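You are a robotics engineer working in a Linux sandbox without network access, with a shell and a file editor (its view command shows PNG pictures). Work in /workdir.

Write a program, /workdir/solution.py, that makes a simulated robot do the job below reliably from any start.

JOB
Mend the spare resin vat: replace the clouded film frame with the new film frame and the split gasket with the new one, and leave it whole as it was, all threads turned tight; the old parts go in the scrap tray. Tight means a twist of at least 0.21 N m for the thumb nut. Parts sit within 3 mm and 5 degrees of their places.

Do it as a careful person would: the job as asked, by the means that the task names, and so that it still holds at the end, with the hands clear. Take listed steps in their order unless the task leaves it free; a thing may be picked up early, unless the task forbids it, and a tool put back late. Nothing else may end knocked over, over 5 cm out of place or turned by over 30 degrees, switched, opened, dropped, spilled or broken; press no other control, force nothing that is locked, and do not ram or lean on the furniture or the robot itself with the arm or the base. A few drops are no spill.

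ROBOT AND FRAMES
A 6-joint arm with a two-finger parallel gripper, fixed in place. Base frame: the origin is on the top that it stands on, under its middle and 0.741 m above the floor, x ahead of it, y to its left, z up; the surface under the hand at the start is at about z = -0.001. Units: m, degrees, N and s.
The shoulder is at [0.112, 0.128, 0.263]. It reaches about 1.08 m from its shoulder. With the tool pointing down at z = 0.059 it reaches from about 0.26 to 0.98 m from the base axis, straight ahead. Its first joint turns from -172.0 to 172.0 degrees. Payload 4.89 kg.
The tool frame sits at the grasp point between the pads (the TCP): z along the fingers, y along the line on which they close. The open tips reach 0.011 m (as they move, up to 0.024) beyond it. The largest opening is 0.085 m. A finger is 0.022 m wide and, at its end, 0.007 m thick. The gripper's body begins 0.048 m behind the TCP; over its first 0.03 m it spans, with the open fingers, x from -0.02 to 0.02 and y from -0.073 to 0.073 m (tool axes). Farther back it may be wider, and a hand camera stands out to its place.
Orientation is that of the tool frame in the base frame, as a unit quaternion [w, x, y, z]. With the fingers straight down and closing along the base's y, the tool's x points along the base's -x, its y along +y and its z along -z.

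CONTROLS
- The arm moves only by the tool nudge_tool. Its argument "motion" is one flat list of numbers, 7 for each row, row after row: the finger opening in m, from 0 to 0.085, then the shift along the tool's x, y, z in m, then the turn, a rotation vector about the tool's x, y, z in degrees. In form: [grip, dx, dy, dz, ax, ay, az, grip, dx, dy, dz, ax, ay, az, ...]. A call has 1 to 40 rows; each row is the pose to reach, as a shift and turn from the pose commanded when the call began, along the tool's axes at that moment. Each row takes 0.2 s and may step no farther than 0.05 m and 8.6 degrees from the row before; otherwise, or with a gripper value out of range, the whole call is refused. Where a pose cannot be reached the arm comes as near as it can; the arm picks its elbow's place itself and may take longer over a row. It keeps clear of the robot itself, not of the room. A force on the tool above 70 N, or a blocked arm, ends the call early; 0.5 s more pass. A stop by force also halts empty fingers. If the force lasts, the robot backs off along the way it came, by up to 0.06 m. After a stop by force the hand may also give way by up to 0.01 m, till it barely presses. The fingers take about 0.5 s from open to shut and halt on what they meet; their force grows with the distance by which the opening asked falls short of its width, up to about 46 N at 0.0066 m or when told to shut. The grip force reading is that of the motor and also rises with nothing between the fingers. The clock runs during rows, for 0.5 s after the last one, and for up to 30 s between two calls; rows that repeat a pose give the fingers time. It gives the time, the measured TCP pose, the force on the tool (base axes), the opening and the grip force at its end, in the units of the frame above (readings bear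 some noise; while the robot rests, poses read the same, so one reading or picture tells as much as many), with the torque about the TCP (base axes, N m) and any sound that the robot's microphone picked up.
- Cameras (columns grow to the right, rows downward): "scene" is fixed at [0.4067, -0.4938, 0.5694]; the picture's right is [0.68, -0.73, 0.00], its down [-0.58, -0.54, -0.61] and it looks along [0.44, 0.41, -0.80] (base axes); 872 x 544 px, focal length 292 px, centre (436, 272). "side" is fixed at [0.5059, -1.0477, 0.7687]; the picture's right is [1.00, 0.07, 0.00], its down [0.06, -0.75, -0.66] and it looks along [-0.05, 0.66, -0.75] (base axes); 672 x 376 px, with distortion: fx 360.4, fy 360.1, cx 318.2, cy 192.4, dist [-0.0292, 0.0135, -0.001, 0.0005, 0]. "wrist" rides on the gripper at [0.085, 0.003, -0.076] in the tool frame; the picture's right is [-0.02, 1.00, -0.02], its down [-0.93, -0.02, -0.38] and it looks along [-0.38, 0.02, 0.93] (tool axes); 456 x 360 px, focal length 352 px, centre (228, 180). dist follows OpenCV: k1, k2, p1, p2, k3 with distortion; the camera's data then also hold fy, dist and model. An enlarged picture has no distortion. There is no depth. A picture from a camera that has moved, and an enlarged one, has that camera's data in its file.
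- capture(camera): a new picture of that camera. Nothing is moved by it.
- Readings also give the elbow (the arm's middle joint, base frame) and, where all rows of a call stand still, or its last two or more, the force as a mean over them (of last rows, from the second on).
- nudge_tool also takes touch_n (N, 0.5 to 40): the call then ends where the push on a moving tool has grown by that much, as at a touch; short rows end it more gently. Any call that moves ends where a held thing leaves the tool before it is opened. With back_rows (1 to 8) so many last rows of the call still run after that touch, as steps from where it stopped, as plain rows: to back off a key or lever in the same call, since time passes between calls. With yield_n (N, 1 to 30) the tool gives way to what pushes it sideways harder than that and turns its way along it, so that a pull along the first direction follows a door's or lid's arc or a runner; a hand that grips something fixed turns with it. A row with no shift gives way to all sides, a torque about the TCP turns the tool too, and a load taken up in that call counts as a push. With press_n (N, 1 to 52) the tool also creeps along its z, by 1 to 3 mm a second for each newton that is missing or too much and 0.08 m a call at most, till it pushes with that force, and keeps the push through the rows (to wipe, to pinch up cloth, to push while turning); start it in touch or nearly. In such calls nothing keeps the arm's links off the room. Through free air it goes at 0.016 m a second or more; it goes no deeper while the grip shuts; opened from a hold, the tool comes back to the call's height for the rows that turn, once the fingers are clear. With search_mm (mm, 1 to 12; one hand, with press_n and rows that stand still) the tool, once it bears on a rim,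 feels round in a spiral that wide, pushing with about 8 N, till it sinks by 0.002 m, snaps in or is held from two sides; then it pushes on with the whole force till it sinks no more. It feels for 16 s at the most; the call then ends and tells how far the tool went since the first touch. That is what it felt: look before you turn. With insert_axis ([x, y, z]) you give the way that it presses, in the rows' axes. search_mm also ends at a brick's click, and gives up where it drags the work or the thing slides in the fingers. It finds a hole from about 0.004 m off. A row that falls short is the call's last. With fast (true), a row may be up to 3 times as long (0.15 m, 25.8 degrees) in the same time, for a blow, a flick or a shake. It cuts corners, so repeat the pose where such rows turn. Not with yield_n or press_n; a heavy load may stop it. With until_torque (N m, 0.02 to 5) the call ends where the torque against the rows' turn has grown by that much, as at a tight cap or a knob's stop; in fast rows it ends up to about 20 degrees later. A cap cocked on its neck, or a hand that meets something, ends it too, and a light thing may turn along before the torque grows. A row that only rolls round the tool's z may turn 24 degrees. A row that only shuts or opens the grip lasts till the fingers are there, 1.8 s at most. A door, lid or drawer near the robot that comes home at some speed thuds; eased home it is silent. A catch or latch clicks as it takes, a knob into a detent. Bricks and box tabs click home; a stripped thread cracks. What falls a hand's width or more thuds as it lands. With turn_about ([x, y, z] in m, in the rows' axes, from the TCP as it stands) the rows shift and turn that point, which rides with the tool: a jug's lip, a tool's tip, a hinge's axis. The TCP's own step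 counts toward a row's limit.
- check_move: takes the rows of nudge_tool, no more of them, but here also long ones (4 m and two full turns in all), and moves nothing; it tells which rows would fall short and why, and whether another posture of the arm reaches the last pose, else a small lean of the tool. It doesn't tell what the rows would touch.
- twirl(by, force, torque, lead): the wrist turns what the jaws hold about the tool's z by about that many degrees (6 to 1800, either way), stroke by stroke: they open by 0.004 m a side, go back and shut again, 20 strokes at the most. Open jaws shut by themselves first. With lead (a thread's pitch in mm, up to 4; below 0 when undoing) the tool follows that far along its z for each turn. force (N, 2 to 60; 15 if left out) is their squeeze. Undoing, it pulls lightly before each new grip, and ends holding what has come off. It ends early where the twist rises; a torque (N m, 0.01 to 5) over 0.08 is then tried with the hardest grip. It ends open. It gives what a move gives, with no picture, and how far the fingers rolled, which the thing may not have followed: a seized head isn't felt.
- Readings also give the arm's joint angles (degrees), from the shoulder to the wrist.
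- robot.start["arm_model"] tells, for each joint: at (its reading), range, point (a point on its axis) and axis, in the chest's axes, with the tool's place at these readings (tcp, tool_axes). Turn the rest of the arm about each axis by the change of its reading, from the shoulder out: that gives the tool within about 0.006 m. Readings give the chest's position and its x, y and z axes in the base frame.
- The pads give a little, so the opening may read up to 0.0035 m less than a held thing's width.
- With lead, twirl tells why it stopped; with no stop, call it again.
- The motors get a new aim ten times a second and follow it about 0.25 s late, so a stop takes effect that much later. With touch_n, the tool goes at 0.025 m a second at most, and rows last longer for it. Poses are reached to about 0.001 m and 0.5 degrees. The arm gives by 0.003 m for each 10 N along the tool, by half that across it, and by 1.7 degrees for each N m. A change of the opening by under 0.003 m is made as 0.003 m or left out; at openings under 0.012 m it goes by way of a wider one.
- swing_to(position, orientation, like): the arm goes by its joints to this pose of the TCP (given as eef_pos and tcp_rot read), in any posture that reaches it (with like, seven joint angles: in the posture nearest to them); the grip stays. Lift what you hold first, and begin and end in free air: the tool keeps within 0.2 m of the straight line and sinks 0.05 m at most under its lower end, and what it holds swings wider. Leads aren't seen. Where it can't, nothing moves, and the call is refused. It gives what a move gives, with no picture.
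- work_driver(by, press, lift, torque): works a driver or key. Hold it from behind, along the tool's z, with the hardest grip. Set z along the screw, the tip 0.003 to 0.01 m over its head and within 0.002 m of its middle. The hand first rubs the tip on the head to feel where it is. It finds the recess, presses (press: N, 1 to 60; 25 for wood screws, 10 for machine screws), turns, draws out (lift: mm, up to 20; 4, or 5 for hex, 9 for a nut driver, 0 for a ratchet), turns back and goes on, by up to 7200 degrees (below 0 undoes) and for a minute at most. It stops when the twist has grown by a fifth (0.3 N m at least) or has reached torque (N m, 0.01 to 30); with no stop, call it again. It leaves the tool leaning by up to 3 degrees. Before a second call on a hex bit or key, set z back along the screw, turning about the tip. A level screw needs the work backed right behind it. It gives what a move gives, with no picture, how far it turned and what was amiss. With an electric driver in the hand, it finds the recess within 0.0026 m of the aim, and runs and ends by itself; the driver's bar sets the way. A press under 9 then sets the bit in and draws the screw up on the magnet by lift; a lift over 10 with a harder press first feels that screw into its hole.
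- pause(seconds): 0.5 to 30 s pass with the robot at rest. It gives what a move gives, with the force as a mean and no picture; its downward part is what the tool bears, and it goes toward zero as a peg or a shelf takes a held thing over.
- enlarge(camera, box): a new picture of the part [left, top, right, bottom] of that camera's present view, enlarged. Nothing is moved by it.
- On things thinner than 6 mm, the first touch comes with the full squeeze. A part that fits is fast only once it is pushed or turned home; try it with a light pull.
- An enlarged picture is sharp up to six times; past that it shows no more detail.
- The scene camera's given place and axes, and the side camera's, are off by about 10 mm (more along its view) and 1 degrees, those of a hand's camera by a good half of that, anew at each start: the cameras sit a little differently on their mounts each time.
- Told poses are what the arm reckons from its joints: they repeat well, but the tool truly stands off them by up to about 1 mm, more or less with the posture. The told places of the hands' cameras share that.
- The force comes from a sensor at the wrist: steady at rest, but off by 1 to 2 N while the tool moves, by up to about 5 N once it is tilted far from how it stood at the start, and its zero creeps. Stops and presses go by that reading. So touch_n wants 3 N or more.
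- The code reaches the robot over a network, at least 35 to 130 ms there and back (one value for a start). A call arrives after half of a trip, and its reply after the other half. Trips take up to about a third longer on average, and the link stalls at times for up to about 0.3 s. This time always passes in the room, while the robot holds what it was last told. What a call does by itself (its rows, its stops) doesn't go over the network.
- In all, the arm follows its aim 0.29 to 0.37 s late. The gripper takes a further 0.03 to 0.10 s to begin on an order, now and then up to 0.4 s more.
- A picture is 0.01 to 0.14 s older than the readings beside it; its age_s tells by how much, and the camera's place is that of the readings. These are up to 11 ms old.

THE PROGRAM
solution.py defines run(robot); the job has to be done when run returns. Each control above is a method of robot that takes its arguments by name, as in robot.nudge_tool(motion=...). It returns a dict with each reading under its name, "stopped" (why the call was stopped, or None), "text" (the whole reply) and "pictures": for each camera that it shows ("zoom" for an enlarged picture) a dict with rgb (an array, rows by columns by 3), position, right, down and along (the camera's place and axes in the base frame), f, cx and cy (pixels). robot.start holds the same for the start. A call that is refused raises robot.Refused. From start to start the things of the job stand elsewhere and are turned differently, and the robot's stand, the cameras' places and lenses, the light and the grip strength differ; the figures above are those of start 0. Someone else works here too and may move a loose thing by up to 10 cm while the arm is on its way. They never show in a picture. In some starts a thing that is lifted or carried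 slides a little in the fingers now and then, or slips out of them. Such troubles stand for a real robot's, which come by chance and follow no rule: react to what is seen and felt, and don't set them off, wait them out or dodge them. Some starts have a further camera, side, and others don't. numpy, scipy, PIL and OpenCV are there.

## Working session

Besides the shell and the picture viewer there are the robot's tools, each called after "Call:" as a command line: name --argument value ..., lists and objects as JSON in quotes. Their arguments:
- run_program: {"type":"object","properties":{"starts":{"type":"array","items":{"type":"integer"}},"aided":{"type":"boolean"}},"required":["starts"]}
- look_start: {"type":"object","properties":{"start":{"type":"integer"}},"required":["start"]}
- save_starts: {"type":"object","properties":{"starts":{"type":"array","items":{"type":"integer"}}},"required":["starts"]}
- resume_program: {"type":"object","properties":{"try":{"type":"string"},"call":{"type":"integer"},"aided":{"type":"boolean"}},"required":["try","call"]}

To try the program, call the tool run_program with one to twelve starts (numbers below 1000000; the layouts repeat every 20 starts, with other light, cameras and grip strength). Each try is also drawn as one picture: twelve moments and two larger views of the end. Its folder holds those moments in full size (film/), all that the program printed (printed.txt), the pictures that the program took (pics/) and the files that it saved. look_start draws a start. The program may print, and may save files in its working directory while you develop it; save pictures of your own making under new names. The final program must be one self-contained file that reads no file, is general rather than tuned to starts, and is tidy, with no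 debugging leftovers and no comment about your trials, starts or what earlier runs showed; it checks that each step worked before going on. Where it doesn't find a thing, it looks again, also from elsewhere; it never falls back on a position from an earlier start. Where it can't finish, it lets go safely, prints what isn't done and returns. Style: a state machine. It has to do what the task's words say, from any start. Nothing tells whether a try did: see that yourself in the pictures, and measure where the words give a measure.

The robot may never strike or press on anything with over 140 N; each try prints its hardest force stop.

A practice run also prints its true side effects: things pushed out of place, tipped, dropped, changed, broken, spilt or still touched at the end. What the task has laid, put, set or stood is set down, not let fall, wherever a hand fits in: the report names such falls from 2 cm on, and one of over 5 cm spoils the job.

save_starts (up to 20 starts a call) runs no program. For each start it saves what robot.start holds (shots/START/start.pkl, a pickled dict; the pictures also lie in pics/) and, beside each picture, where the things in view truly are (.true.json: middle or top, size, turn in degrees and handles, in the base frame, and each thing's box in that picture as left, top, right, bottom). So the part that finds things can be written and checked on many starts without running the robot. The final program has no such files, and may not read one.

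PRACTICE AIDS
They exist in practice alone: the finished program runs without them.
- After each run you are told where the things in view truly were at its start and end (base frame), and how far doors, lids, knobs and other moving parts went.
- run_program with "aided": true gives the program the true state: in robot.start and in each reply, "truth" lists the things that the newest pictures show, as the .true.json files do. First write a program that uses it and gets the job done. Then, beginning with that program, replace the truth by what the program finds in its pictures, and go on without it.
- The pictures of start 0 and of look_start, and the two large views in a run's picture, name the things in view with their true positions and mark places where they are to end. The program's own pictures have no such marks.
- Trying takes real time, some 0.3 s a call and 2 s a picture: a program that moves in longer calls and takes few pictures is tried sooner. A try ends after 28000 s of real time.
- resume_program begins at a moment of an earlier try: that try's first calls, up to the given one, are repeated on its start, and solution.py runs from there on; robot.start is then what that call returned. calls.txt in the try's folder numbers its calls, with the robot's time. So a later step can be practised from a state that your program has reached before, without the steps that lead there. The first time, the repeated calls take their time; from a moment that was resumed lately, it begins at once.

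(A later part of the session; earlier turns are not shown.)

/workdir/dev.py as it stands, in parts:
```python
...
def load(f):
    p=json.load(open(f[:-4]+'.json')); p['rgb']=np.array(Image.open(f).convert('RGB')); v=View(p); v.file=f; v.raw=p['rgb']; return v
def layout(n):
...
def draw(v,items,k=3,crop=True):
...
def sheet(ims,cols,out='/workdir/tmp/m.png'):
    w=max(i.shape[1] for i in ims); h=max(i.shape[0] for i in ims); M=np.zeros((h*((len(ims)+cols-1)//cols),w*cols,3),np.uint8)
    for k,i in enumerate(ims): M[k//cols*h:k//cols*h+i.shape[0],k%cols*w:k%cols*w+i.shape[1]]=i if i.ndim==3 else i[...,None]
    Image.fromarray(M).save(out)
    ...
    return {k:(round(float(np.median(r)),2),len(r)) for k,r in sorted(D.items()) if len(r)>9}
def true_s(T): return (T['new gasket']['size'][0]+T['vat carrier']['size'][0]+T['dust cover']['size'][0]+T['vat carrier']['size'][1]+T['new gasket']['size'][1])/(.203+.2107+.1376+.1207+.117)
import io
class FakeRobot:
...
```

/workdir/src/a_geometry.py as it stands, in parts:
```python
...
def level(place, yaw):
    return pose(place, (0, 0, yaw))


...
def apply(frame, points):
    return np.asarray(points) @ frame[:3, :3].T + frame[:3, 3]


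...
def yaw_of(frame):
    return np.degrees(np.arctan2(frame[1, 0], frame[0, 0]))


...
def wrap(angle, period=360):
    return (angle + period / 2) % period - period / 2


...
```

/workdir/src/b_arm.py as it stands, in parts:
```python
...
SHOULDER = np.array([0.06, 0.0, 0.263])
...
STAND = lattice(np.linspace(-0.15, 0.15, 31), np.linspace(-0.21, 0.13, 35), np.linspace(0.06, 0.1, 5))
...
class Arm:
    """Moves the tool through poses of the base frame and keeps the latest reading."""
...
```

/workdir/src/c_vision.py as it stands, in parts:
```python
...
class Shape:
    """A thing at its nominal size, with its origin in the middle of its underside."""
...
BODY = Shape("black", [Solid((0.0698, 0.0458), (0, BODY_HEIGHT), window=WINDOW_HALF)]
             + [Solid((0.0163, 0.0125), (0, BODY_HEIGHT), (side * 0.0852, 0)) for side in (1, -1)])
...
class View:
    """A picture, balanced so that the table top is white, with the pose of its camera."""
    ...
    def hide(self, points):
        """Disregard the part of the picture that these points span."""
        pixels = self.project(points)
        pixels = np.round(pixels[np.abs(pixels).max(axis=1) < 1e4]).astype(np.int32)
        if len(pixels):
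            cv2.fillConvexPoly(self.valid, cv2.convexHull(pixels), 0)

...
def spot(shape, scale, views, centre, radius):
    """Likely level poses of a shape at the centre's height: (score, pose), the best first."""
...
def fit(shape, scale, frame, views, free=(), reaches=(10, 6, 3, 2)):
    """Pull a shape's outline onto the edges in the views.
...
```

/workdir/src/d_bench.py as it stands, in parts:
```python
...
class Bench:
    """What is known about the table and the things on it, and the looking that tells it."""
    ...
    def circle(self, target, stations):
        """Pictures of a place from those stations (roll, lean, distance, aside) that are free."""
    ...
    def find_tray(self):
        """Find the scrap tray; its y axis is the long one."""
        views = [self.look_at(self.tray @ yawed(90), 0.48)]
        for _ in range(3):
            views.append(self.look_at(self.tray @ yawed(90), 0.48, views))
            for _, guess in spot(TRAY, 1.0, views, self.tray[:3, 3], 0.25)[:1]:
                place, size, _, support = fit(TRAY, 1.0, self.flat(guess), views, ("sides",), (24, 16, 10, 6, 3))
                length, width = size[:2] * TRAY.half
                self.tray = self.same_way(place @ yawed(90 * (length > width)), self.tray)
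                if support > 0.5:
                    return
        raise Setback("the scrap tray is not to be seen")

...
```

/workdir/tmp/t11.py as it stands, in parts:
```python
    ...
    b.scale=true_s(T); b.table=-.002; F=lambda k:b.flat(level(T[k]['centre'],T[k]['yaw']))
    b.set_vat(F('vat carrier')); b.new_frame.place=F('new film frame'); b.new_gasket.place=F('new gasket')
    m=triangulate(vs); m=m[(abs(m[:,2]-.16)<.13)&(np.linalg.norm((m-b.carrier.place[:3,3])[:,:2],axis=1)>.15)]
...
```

View /workdir/tmp/m.png

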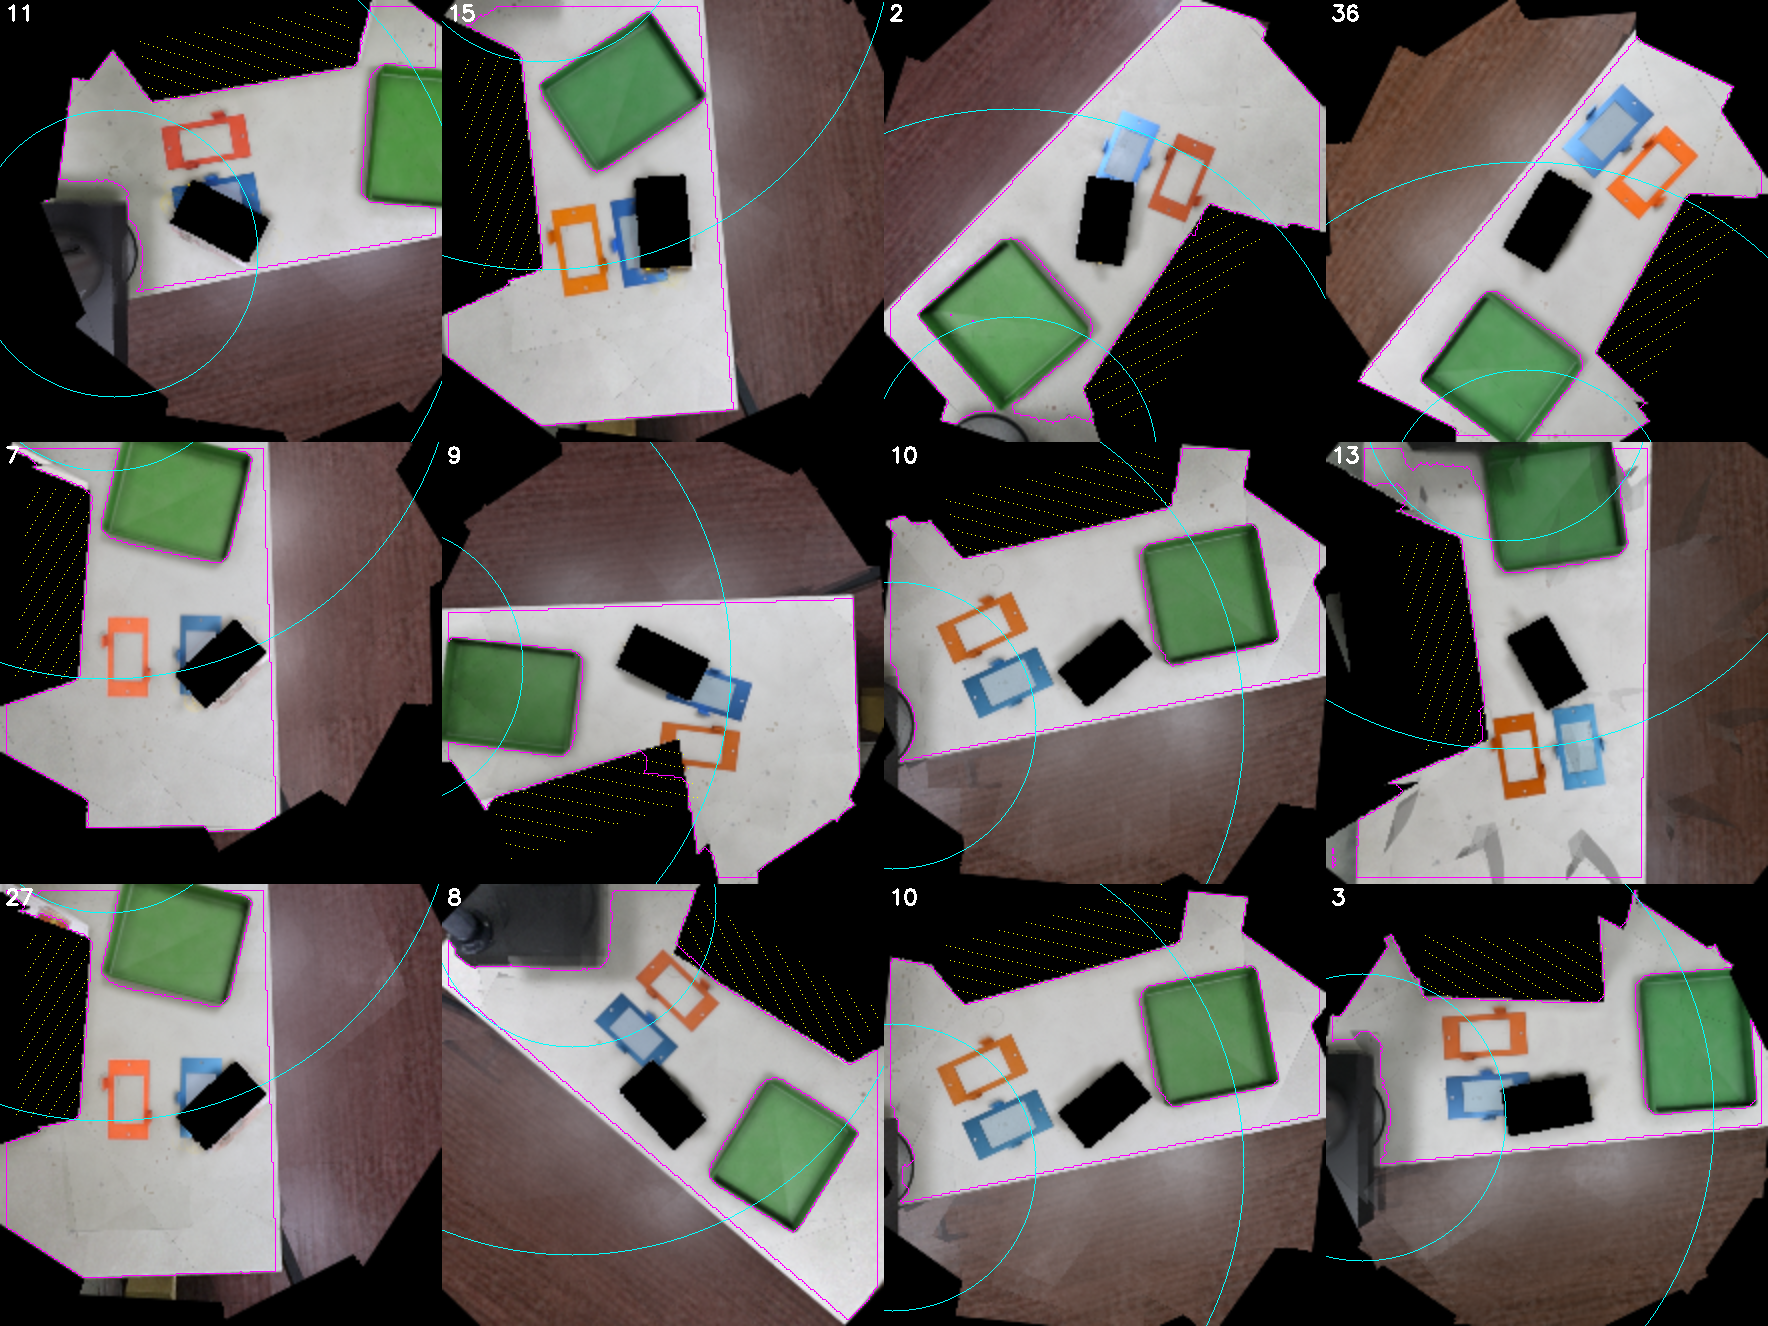

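```bash
cd /workdir && for r in 026_start3 026_start11 026_start13; do echo == $r; grep -E "short|SETBACK| plan|out of reach" runs/$r/log.txt | cut -c1-230 | awk '!s[substr($0,index($0,"]"),60)]++' | tail -14; done; head -c 1500 runs/026_start3/calls.txt
```

```text
== 026_start3
[83 76s]  plan dust cover grip (-0.0,-0.0,37.3 y180.0 t0.0) goal (573.0,178.6,-2.7 y9.7 t0.0) strain [0.0, 0.0]
[101 104s]  plan vat body grip (-45.9,42.3,32.7 y180.0 t0.0) goal (608.0,33.6,13.6 y9.7 t0.0) strain [0.0, 0.0]
[129 136s]  plan thumb nut grip (-0.0,0.0,29.6 y90.0 t0.0) goal (653.0,-81.4,-2.7 y9.0 t0.0) strain [0.0, 0.0]
[183 224s]  plan thumb nut grip (-0.0,0.0,29.6 y90.0 t0.0) goal (698.0,218.6,-2.7 y-110.2 t0.0) strain [np.float64(0.9), np.float64(0.12)]
[276 371s]  plan vat body grip (5.1,-42.3,44.6 y180.0 t12.0) goal (143.0,218.6,-2.7 y98.3 t0.0) strain [0.0, np.float64(0.39)]
[284 389s]     . n 21  [0.1994, 0.2338, 0.1985] j6 -55.1 F [0.5, -0.4, -3.6] T [0.13, -0.08, -0.01] w 0.0088  out of reach, approached as far as the arm can: row 19 (row 19: the arm would meet the robot's body; short by 0.015 m an
[286 396s] SETBACK take_off there is nothing under the vat body
[289 400s]  plan vat body grip (5.1,-42.3,44.6 y180.0 t12.0) goal (153.0,233.6,-2.7 y115.0 t0.0) strain [0.0, 0.0]
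[293 410s] SETBACK recover there is nothing under the vat body
== 026_start11
[84 77s]  plan dust cover grip (0.0,0.0,37.3 y0.0 t0.0) goal (505.2,303.5,-0.6 y152.4 t0.0) strain [np.float64(0.27), 0.0]
[102 103s]  plan vat body grip (46.2,-42.6,32.7 y0.0 t0.0) goal (560.2,118.5,15.8 y152.5 t0.0) strain [0.0, 0.0]
[131 140s]  plan thumb nut grip (0.0,0.0,29.6 y0.0 t0.0) goal (615.2,223.5,-0.6 y151.0 t0.0) strain [0.0, 0.0]
[202 248s]  plan thumb nut grip (0.0,0.0,29.6 y0.0 t0.0) goal (695.2,18.5,-0.6 y151.0 t0.0) strain [0.0, 0.0]
[272 362s]  plan thumb nut grip (0.0,0.0,29.6 y0.0 t0.0) goal (640.2,288.5,-0.6 y-18.2 t0.0) strain [np.float64(0.9), 0.0]
[285 381s]  plan vat body grip (0.0,42.6,43.0 y0.0 t0.0) goal (50.2,328.5,-0.6 y131.9 t0.0) strain [0.0, 0.0]
[292 393s]     short row 5, 6, 7, 8 (row 5: the arm would meet the robot's body; short by 0.009 m and 0.0 degrees; another posture of the arm reaches the last pose)
[292 393s] SETBACK take_off the arm cannot get there
[296 394s] SETBACK recover the arm cannot get there
== 026_start13
[83 66s]  plan dust cover grip (0.0,0.0,36.9 y0.0 t0.0) goal (270.6,-585.6,-1.3 y119.4 t0.0) strain [0.0, 0.0]
[105 94s]  plan thumb nut grip (0.0,0.0,29.5 y0.0 t0.0) goal (65.6,-735.6,-1.3 y119.4 t0.0) strain [0.0, 0.0]
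[167 194s]  plan thumb nut grip (0.0,0.0,29.5 y0.0 t0.0) goal (330.6,-700.6,-1.3 y-109.4 t0.0) strain [np.float64(0.91), 0.0]
[246 313s]  plan thumb nut grip (0.0,0.0,29.5 y0.0 t0.0) goal (355.6,-515.6,-1.3 y-101.2 t0.0) strain [np.float64(0.9), np.float64(0.1)]
[259 330s]  plan vat body grip (0.0,-41.3,42.4 y0.0 t0.0) goal (115.6,-490.6,-1.3 y-176.0 t0.0) strain [0.0, 0.0]
[272 354s]     short row 2, 3 (row 2: the arm would meet the robot's body; short by 0.049 m and 1.0 degrees; no clear posture reaches the last pose from here; it does with the tool 
[287 370s]  plan split gasket grip (-38.8,-55.7,30.0 y0.0 t0.0) goal (121.2,-285.2,1.7 y98.0 t0.0) strain [0.0, np.float64(4.3)]
[296 386s] SETBACK scrap something is in the way of the split gasket
[297 388s] SETBACK recover the split gasket is out of reach
1 1.5 s nudge_tool
2 1.6 s capture
3 2.4 s capture
4 3.1 s check_move
5 3.2 s check_move
6 6.6 s nudge_tool
7 6.7 s capture
8 6.9 s check_move
9 10.6 s nudge_tool
10 10.8 s capture
11 11.0 s check_move
12 12.9 s nudge_tool
13 13.1 s capture
14 13.2 s check_move
15 15.4 s nudge_tool
16 15.5 s capture
17 15.7 s check_move
18 17.8 s nudge_tool
19 17.9 s capture
20 18.1 s check_move
21 20.1 s nudge_tool
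22 20.2 s capture
23 20.3 s check_move
24 22.5 s nudge_tool
25 22.6 s capture
26 22.8 s check_move
27 24.7 s nudge_tool
28 24.9 s capture
29 25.0 s check_move
30 27.1 s nudge_tool
31 27.2 s capture
32 27.4 s check_move
33 29.5 s nudge_tool
34 29.6 s capture
35 29.7 s check_move
36 31.9 s nudge_tool
37 32.0 s capture
38 32.1 s check_move
39 34.1 s nudge_tool
40 34.3 s capture
41 34.4 s check_move
42 36.5 s nudge_tool
43 36.6 s capture
44 36.9 s check_move
45 37.0 s check_move
46 39.4 s nudge_tool
47 39.5 s capture
48 39.6 s check_move
49 39.8 s check_move
50 43.3 s nudge_tool
51 43.4 s capture
52 43.5 s check_move
53 43.7 s check_move
54 48.9 s nudge_tool
55 50.2 s nudge_tool
56 50.3 s capture
57 50.5 s check_move
58 50.6 s check_move
59 53.8 s nudge_tool
60 53.9 s capture
61 54.8 s check_move
62 55.0 s check_move
63 59.5 s nudge_tool
64 59.6 s capture
65 59.8 s check_move
66 59.9 s check_move
67 62.1 s nudge_tool
68 62.2 s capture
69 62.3 s check_move
70 62.5 s check_move
71 67.7 s nudge_tool
72 69.3 s nudge_tool
73 69.4 s capture
74 69.5 s check_move
75 69.7 s check_move
76 71.7 
```

```bash
cd /workdir && cat > tmp/t12.py <<'E'
from dev import *
ims=[]
for n in range(20):
    T=layout(n); im=np.full((330,330,3),255,np.uint8); k=230
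    P=lambda p:(np.array(p)[...,:2]*(1,-1)*k+(80,125 if T['vat carrier']['centre'][1]<-.2 else 205 if T['vat carrier']['centre'][1]<.3 else 260)-np.array((0,50*(T['vat carrier']['centre'][1]<-.2)))).astype(np.int32)
    cv2.fillConvexPoly(im,cv2.convexHull(P(STAND)),(150,150,150))
    for name,c in (('scrap tray',(0,160,0)),('vat carrier',(0,0,0)),('new gasket',(255,80,0)),('new film frame',(0,80,255)),('leaflet',(200,200,0))):
        t=T.get(name)
        if t and 'centre' in t:
            F=level(t['centre'],t['yaw']); h=np.array(t['size'])/2
            cv2.polylines(im,[P(apply(F,np.array([(1,1,0),(1,-1,0),(-1,-1,0),(-1,1,0)])*h))],True,c,1)
        elif t: print(n,t)
    for r in (.36,.9): cv2.circle(im,tuple(P(SHOULDER).tolist()),int(r*k),(0,200,200))
    cv2.putText(im,str(n),(5,20),0,.7,(0,0,0),2); ims.append(im)
sheet(ims,5)
E
./py tmp/t12.py | cut -c1-200 | head -3
```

```text
0 {'name': 'scrap tray', 'top': [0.705, -0.563, 0.002], 'size': [0.248, 0.324], 'yaw': -48.0}
1 {'name': 'scrap tray', 'top': [0.696, -0.574, 0.002], 'size': [0.255, 0.323], 'yaw': -38.0}
4 {'name': 'scrap tray', 'top': [0.2, -0.878, -0.006], 'size': [0.266, 0.284], 'yaw': -92.0}
```

```bash
cd /workdir && sed -i "s/if t and 'centre' in t:/if t:/; s/level(t\['centre'\],t\['yaw'\]); h=np.array(t\['size'\])\/2/level(t.get('centre',t.get('top')),t['yaw']); h=np.array(t['size'][:2]+[0])\/2/" tmp/t12.py && ./py tmp/t12.py && echo ok
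```

```text
ok
```

View /workdir/tmp/m.png

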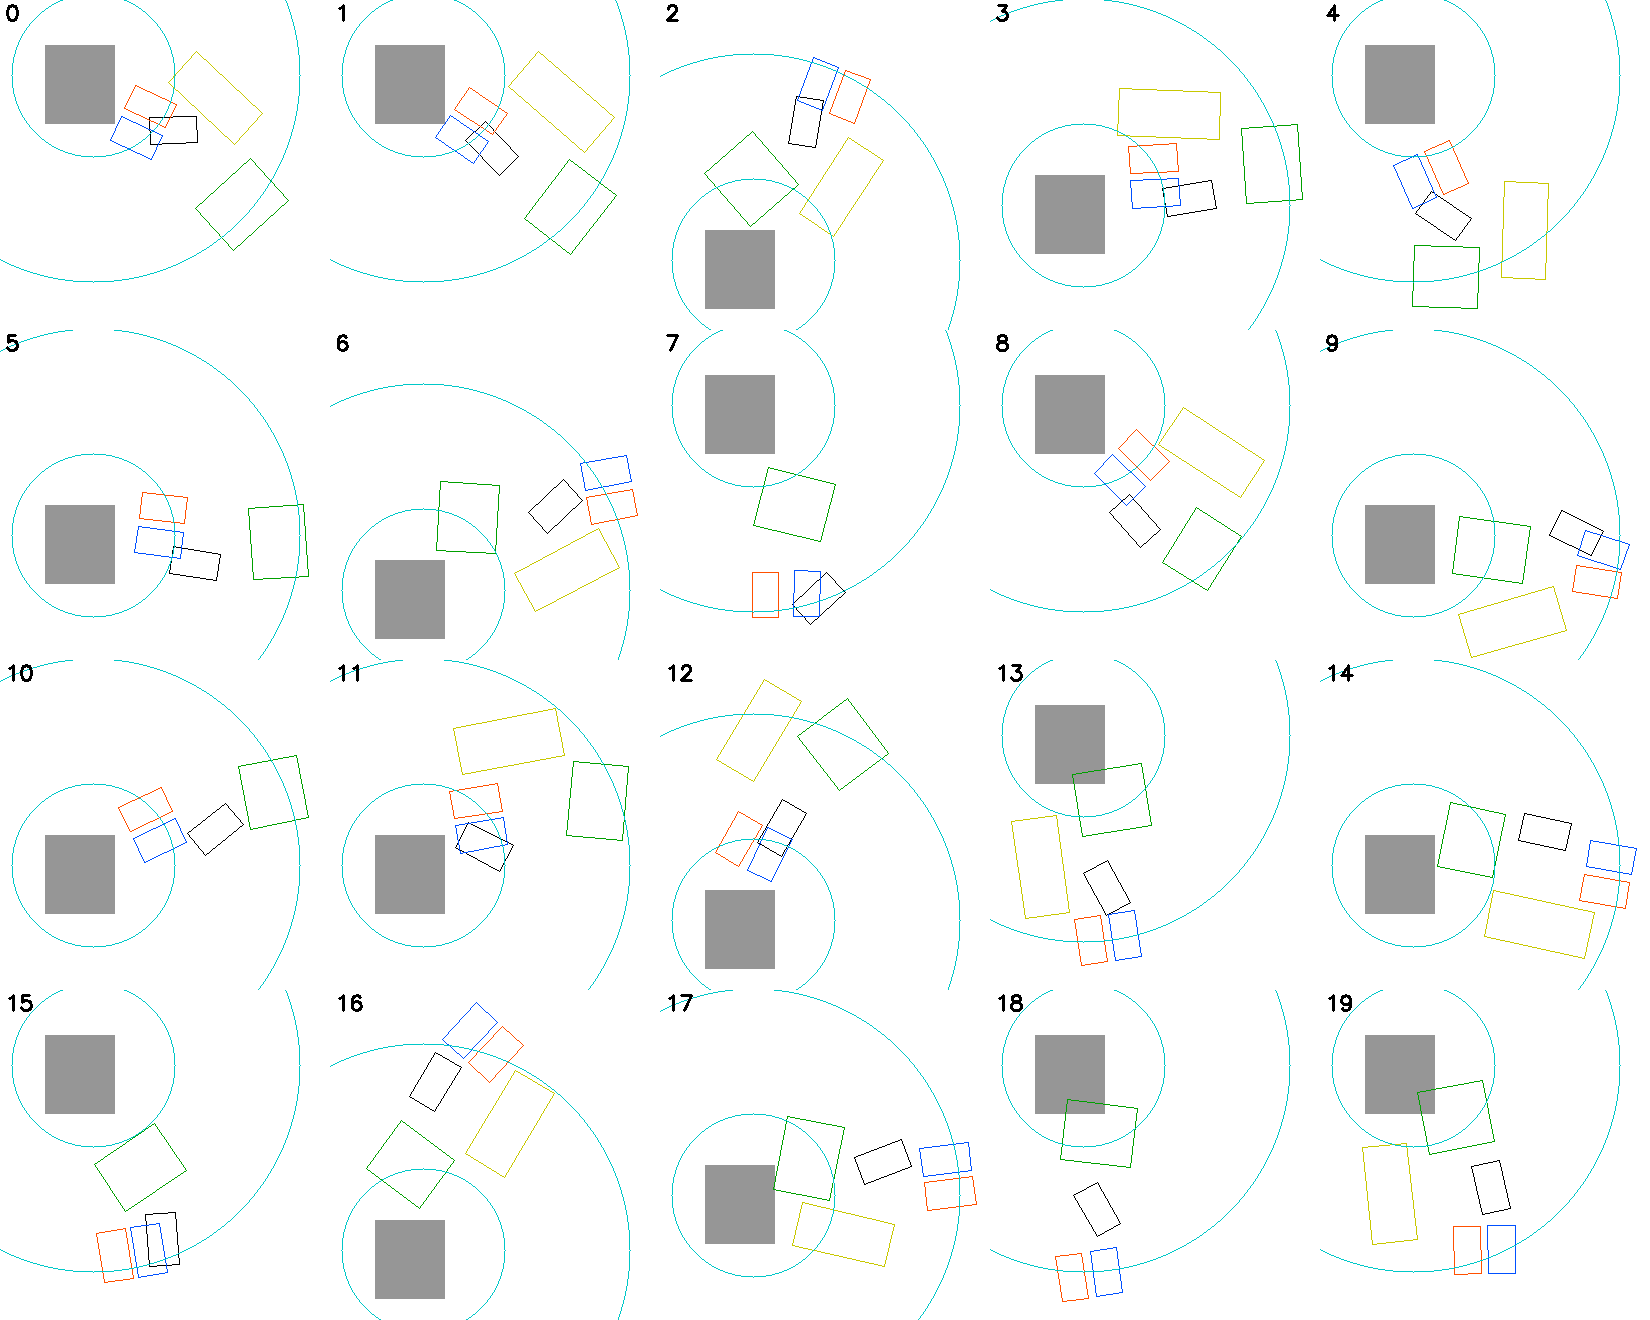

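```bash
cd /workdir && cat >> dev.py <<'E'
def case(f):
    c=pickle.load(open(f,'rb')); vs=[]
    for rgb,valid,frame,lens in c['views']:
        v=View.__new__(View); v.rgb=rgb.astype(np.float32); v.valid=valid.astype(np.float32); v.frame=frame; v.lens=lens; v.raw=np.clip(v.rgb*200,0,255).astype(np.uint8); vs.append(v)
    R=FakeRobot(); R.start=pickle.load(open('/workdir/shots/10/start.pkl','rb')); b=Bench(R,Arm(R)); b.scale=c['scale']; b.table=c['table']
    for p,pl in zip(b.parts,c['places']): p.place=pl
    b.stack=[b.parts[i] for i in c['stack']]
    return b,b.parts[c['i']],vs,c
def cases(pat): return sorted(glob.glob(f'/workdir/runs/{pat}/case_*.pkl'),key=lambda f:(f.split('/')[-2],int(f.split('_')[-1][:-4])))
def cerr(b,part,place,t):
    if place is None or t is None: return None
    return np.append((apply(place,(0,0,b.scale*part.shape.height/2))-t['centre'])*1000,0 if part.shape.round else wrap(yaw_of(place)-t['yaw'],180)).round(1)
E
cat > tmp/t13.py <<'E'
from dev import *
ims=[]
for f in cases('026*'):
    b,p,vs,c=case(f)
    if p is not b.body or c['free']: continue
    sp=spot(p.shape,b.scale,vs,p.place[:3,3],.02); r=fit(p.shape,b.scale,p.place,vs)
    print(f[14:],len(b.stack),[(round(float(s),2),cerr(b,p,g,c['truth'])) for s,g in sp[:1]],cerr(b,p,r[0],c['truth']),round(r[3],2))
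    ims.append(draw(vs[0],[(p.shape,b.scale,r[0])],2))
sheet(ims[:12],3)
E
./py tmp/t13.py
```

```text
026_start10/case_99.pkl 6 [(0.52, array([-0.5, 11.5, -0.3,  1. ]))] [-0.3 -0.3 -0.3 -0.3] 0.58
026_start10/case_178.pkl 5 [(0.58, array([ 0. , -3. , -0.3,  2. ]))] [-0.3 -0.4 -0.3  0.4] 0.7
026_start10/case_266.pkl 4 [(0.64, array([ 0.7, -1.4, -0.3,  2. ]))] [-0.8 -0.8 -0.3 -0.1] 0.79
026_start10/case_425.pkl 3 [] [-73.5 232.5 739.7 -21.1] 0.02
026_start10/case_457.pkl 3 [] [-73.1 231.  739.7 -18.7] 0.02
026_start10/case_489.pkl 3 [] [-61.3 217.5 739.7  -1.4] 0.01
026_start10/case_521.pkl 3 [] [-69.8 225.4 739.7 -13.4] 0.01
026_start10/case_553.pkl 3 [] [-67.5 222.5 739.7 -14.2] 0.0
026_start11/case_100.pkl 6 [(0.53, array([ 1.1, 11.3, -0.9, -1. ]))] [ 0.4  0.1 -0.9 -0.6] 0.52
026_start11/case_117.pkl 6 [(0.54, array([-2.8, 14.5, -0.3,  1. ]))] [-0.2  1.1 -0.3  0.2] 0.52
026_start11/case_125.pkl 6 [(0.53, array([ 0. , 12. , -0.3, -3. ]))] [-0.   0.9 -0.3  0.2] 0.54
026_start11/case_196.pkl 5 [(0.56, array([-3. ,  0. , -0.3,  0. ]))] [-0.4  0.2 -0.3 -0.2] 0.66
026_start11/case_283.pkl 4 [(0.57, array([-4.4,  0.2, -0.3,  0. ]))] [-0.3  0.2 -0.3 -0.1] 0.68
026_start13/case_99.pkl 6 [(0.55, array([4.6, 3.4, 0. , 1. ]))] [1.1 0.1 0.  0.3] 0.7
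026_start13/case_178.pkl 5 [(0.54, array([-10.9,  -0.9,   0. ,   1. ]))] [-0.3 -1.4  0.   0.5] 0.6
026_start13/case_257.pkl 4 [(0.54, array([-12.,   0.,   0.,   1.]))] [-0.1 -1.5  0.   0.6] 0.65
026_start3/case_99.pkl 6 [(0.47, array([ 4.1, 12.5, -1.1, -2. ]))] [ 0.   0.5 -1.1 -0.2] 0.55
026_start3/case_115.pkl 6 [(0.46, array([ 4. ,  9.6, -0.5, -1. ]))] [ 0.2  0.3 -0.5  0.1] 0.55
026_start3/case_123.pkl 6 [(0.46, array([ 4. , 12. , -0.5, -1. ]))] [ 0.3  0.4 -0.5  0. ] 0.52
026_start3/case_194.pkl 5 [(0.62, array([ 0. , -3. , -0.5,  3. ]))] [-0.4  0.1 -0.5 -0.3] 0.57
026_start3/case_274.pkl 4 [(0.69, array([ 0.6, -0.9, -0.5,  0. ]))] [ 0.5 -0.6 -0.5  0.3] 0.59
```

View /workdir/tmp/m.png

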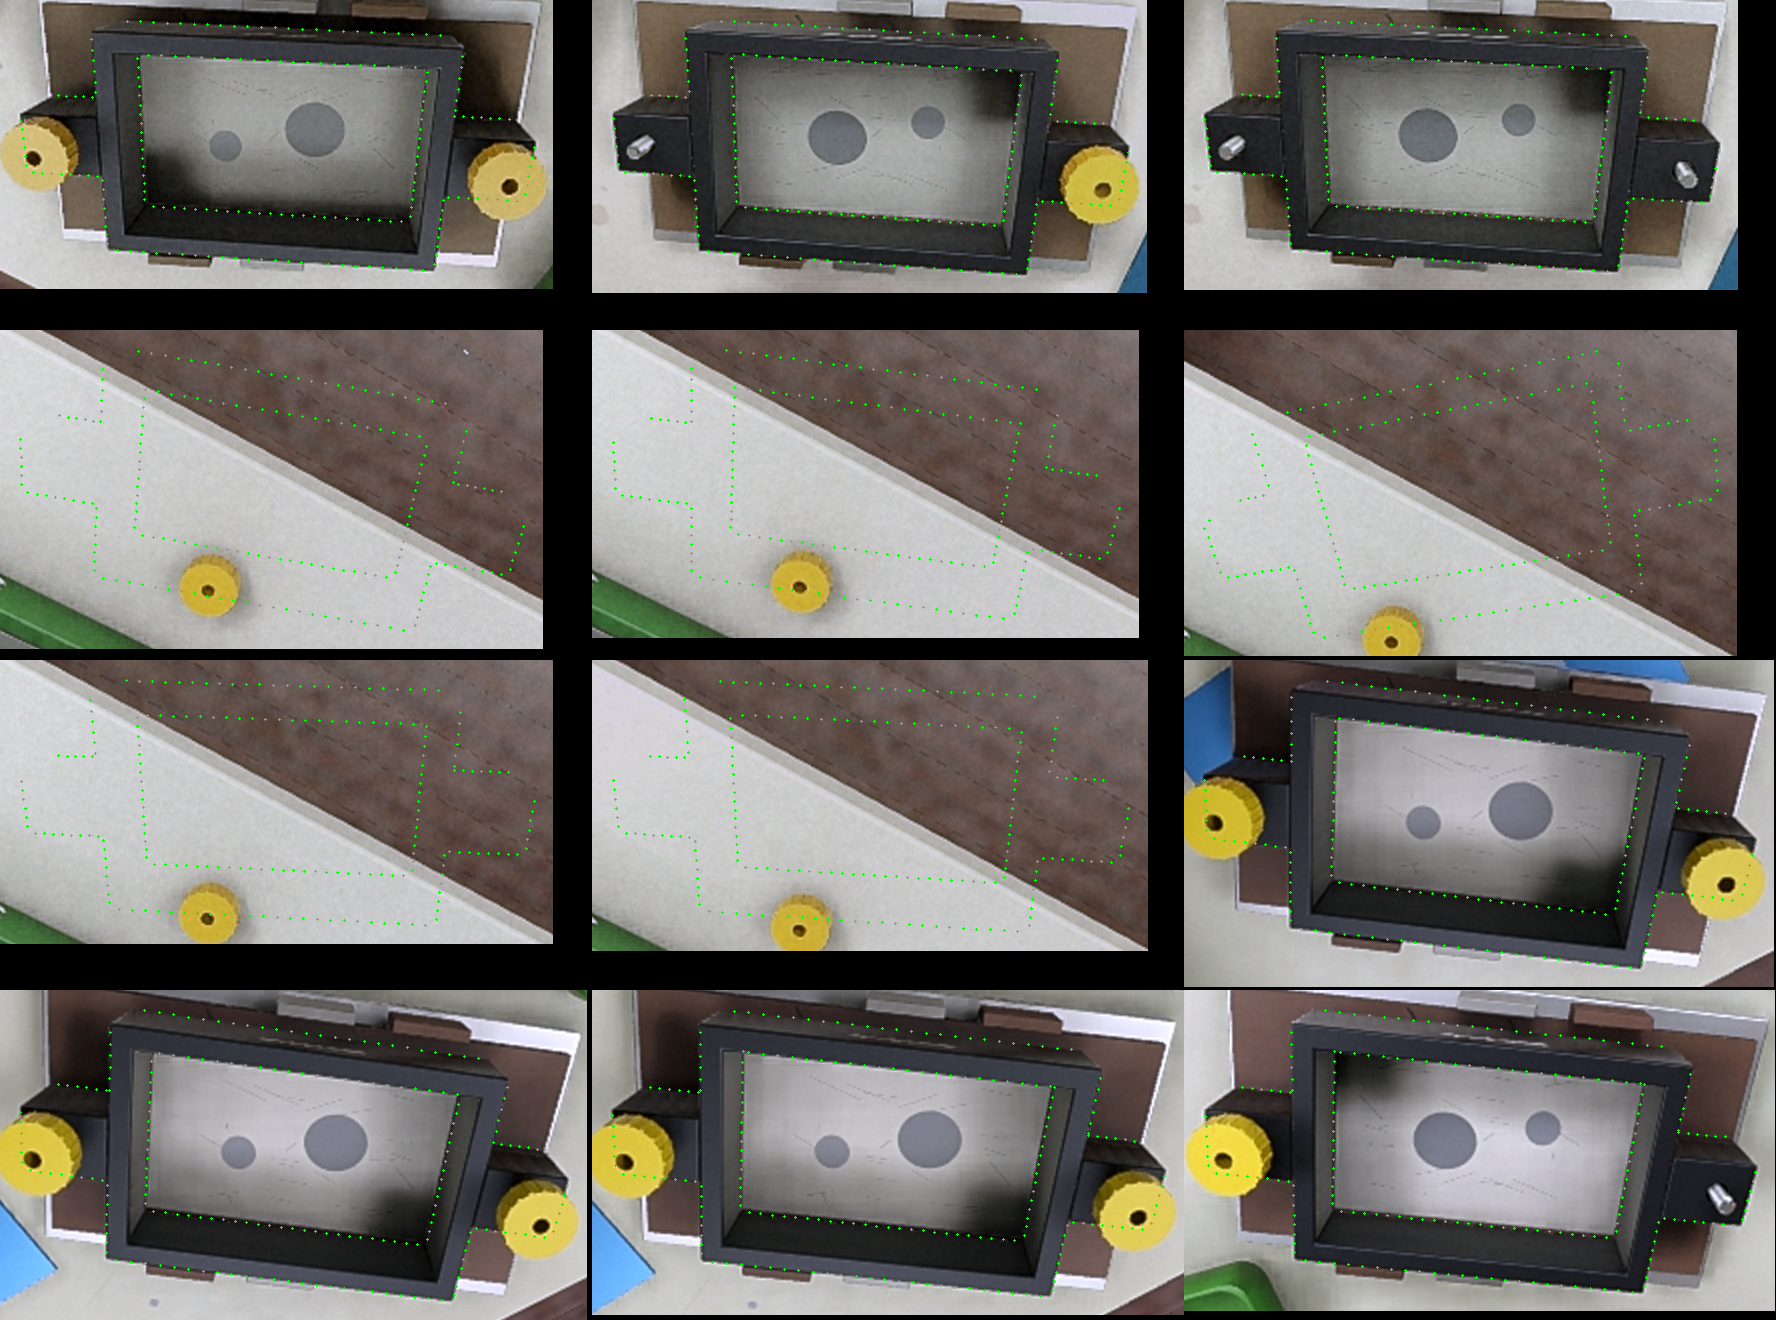

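```bash
cd /workdir && cat > tmp/t13.py <<'E'
from dev import *
for f in cases('026*'):
    b,p,vs,c=case(f)
    if p is not b.body or c['free'] or c['truth']['centre'][2]<0: continue
    out=[]
    for face in (.033,.0165,0):
        BODY.face=face
        g=spot(p.shape,b.scale,vs,p.place[:3,3],.02)[0]
        r=fit(p.shape,b.scale,g[1],vs,(),(20,12,6,3,2))
        out+=[round(float(g[0]),2),cerr(b,p,g[1],c['truth'])[:2],cerr(b,p,r[0],c['truth'])[:2],round(float(r[3]),2),'|']
    print(f[14:],*out)
E
./py tmp/t13.py
```

```text
026_start10/case_99.pkl 0.52 [-0.5 11.5] [-4.5  5.4] 0.63 | 0.55 [-0.5  7.5] [-4.8  5.1] 0.63 | 0.51 [-0.5  3.5] [-0.3 -0.3] 0.58 |
026_start10/case_178.pkl 0.58 [ 0. -3.] [-0.3 -0.4] 0.7 | 0.57 [0. 5.] [-0.3 -0.4] 0.7 | 0.48 [4. 9.] [-0.3 -0.4] 0.7 |
026_start10/case_266.pkl 0.64 [ 0.7 -1.4] [-0.8 -0.8] 0.79 | 0.61 [-3.3  2.6] [-0.8 -0.8] 0.78 | 0.5 [-7.3  2.6] [-0.8 -0.8] 0.78 |
026_start11/case_100.pkl 0.53 [ 1.1 11.3] [ 1.1 -0.3] 0.49 | 0.52 [-2.9  7.3] [ 1.1 -0.3] 0.48 | 0.46 [-2.9 -0.7] [ 1.1 -0.3] 0.47 |
026_start11/case_117.pkl 0.54 [-2.8 14.5] [-3.  10.9] 0.41 | 0.55 [-2.8 10.5] [-0.1  1.1] 0.53 | 0.49 [-2.8  2.5] [-0.2  1.1] 0.52 |
026_start11/case_125.pkl 0.53 [ 0. 12.] [-0.   0.9] 0.54 | 0.55 [0. 8.] [-0.   0.9] 0.54 | 0.48 [-4.  4.] [-0.   0.9] 0.54 |
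026_start11/case_196.pkl 0.56 [-3.  0.] [-0.4  0.2] 0.66 | 0.56 [-3.  4.] [-0.4  0.2] 0.66 | 0.49 [-7. 12.] [-0.4  0.2] 0.66 |
026_start11/case_283.pkl 0.57 [-4.4  0.2] [-0.3  0.2] 0.68 | 0.55 [-4.4  8.2] [-0.3  0.2] 0.68 | 0.46 [-4.4 12.2] [-0.3  0.2] 0.68 |
026_start13/case_99.pkl 0.55 [4.6 3.4] [1.1 0.1] 0.7 | 0.54 [0.6 3.4] [1.1 0.1] 0.7 | 0.48 [-3.4 -0.6] [1.1 0.1] 0.7 |
026_start13/case_178.pkl 0.54 [-10.9  -0.9] [-0.3 -1.4] 0.6 | 0.53 [-6.9 -0.9] [-0.3 -1.4] 0.6 | 0.47 [-2.9 -0.9] [-0.3 -1.4] 0.6 |
026_start13/case_257.pkl 0.54 [-12.   0.] [-0.1 -1.5] 0.65 | 0.52 [-4.  0.] [-0.1 -1.5] 0.65 | 0.45 [0. 0.] [-0.1 -1.5] 0.65 |
026_start3/case_99.pkl 0.47 [ 4.1 12.5] [-1.4  7.5] 0.53 | 0.49 [0.1 8.5] [-1.4  7.5] 0.53 | 0.48 [0.1 4.5] [-0.   0.4] 0.56 |
026_start3/case_115.pkl 0.46 [4.  9.6] [-1.8 12.5] 0.37 | 0.48 [4.  9.6] [-1.8 12.5] 0.37 | 0.47 [-0.   5.6] [0.2 0.3] 0.55 |
026_start3/case_123.pkl 0.46 [ 4. 12.] [-1.8 13.1] 0.42 | 0.48 [4. 8.] [-0.9  7.6] 0.43 | 0.47 [0. 8.] [-1.   7.7] 0.44 |
026_start3/case_194.pkl 0.62 [ 0. -3.] [-0.4  0.1] 0.57 | 0.62 [0. 5.] [-0.4  0.1] 0.57 | 0.56 [ 4. 13.] [-0.4  0.1] 0.57 |
026_start3/case_274.pkl 0.69 [ 0.6 -0.9] [ 0.5 -0.6] 0.59 | 0.66 [0.6 3.1] [ 0.5 -0.6] 0.59 | 0.57 [ 0.6 11.1] [ 0.5 -0.6] 0.59 |
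```

```bash
cd /workdir && cat > tmp/t13.py <<'E'
from dev import *
sil=Shape.silhouette
def sil2(s,eye): return sil(s,eye)|(sil(s,np.array([0,0,100.]))&(s.points[:,2]==s.face))
rng=np.random.default_rng(0)
for f in cases('026*'):
    b,p,vs,c=case(f)
    if p is not b.body or c['free'] or c['truth']['centre'][2]<0: continue
    for n in b.nuts:
        if n in b.stack: vs[0].hide(apply(n.place,1.1*n.shape.points))
    out=[]
    for S in (sil,sil2):
        Shape.silhouette=S; good=[];bad=[0]
        for k in range(25):
            r=fit(p.shape,b.scale,p.place@level((*rng.uniform(-.012,.012,2),0),rng.uniform(-3,3)),vs,(),(20,12,6,3,2)); e=cerr(b,p,r[0],c['truth'])
            (good if np.hypot(*e[:2])<2 and abs(e[3])<1.2 else bad).append(r[3])
        r=fit(p.shape,b.scale,p.place,vs)
        out+=[len(good),round(float(np.median(good)),2),round(float(max(bad)),2),cerr(b,p,r[0],c['truth']),'|']
    print(f[14:],*out)
E
./py tmp/t13.py
```

```text
026_start10/case_99.pkl 12 0.63 0.69 [-0.3 -0.4 -0.3 -0.3] | 2 0.67 0.58 [-0.5 -0.1 -0.3 -0.3] |
026_start10/case_178.pkl 25 0.74 0.0 [-0.3 -0.4 -0.3  0.3] | 25 0.72 0.0 [-0.5 -0.  -0.3  0.5] |
026_start10/case_266.pkl 25 0.79 0.0 [-0.8 -0.8 -0.3 -0.1] | 25 0.74 0.0 [-1.  -0.5 -0.3 -0. ] |
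026_start11/case_100.pkl 25 0.54 0.0 [ 0.4  0.1 -0.9 -0.6] | 21 0.65 0.51 [ 0.2  0.5 -0.9 -0.5] |
026_start11/case_117.pkl 20 0.58 0.56 [-0.2  1.1 -0.3  0.2] | 14 0.6 0.49 [-0.1  1.2 -0.3  0.2] |
026_start11/case_125.pkl 22 0.59 0.55 [-0.1  0.9 -0.3  0.1] | 15 0.64 0.57 [ 0.1  1.1 -0.3  0.2] |
026_start11/case_196.pkl 25 0.69 0.0 [-0.4  0.2 -0.3 -0.2] | 25 0.63 0.0 [-0.4  0.3 -0.3 -0.4] |
026_start11/case_283.pkl 25 0.68 0.0 [-0.3  0.2 -0.3 -0.1] | 25 0.61 0.0 [-0.4  0.4 -0.3 -0.4] |
026_start13/case_99.pkl 25 0.77 0.0 [1.  0.1 0.  0.3] | 25 0.7 0.0 [0.8 0.1 0.  0.2] |
026_start13/case_178.pkl 25 0.62 0.0 [-0.3 -1.5  0.   0.5] | 19 0.58 0.5 [-0.4 -1.5  0.   0.4] |
026_start13/case_257.pkl 24 0.65 0.47 [-0.1 -1.5  0.   0.6] | 16 0.6 0.44 [-0.1 -1.7  0.   0.5] |
026_start3/case_99.pkl 17 0.59 0.49 [-0.   0.5 -1.1 -0.2] | 11 0.64 0.55 [ 0.   0.7 -1.1 -0.2] |
026_start3/case_115.pkl 16 0.59 0.49 [ 0.2  0.3 -0.5  0. ] | 11 0.61 0.48 [ 0.2  0.4 -0.5  0.1] |
026_start3/case_123.pkl 19 0.56 0.48 [ 0.3  0.4 -0.5  0. ] | 11 0.59 0.49 [ 0.2  0.6 -0.5  0.1] |
026_start3/case_194.pkl 25 0.6 0.0 [-0.4  0.1 -0.5 -0.3] | 19 0.62 0.42 [-0.4  0.1 -0.5 -0.2] |
026_start3/case_274.pkl 25 0.59 0.0 [ 0.5 -0.6 -0.5  0.3] | 16 0.63 0.45 [ 0.5 -0.6 -0.5  0.4] |
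```

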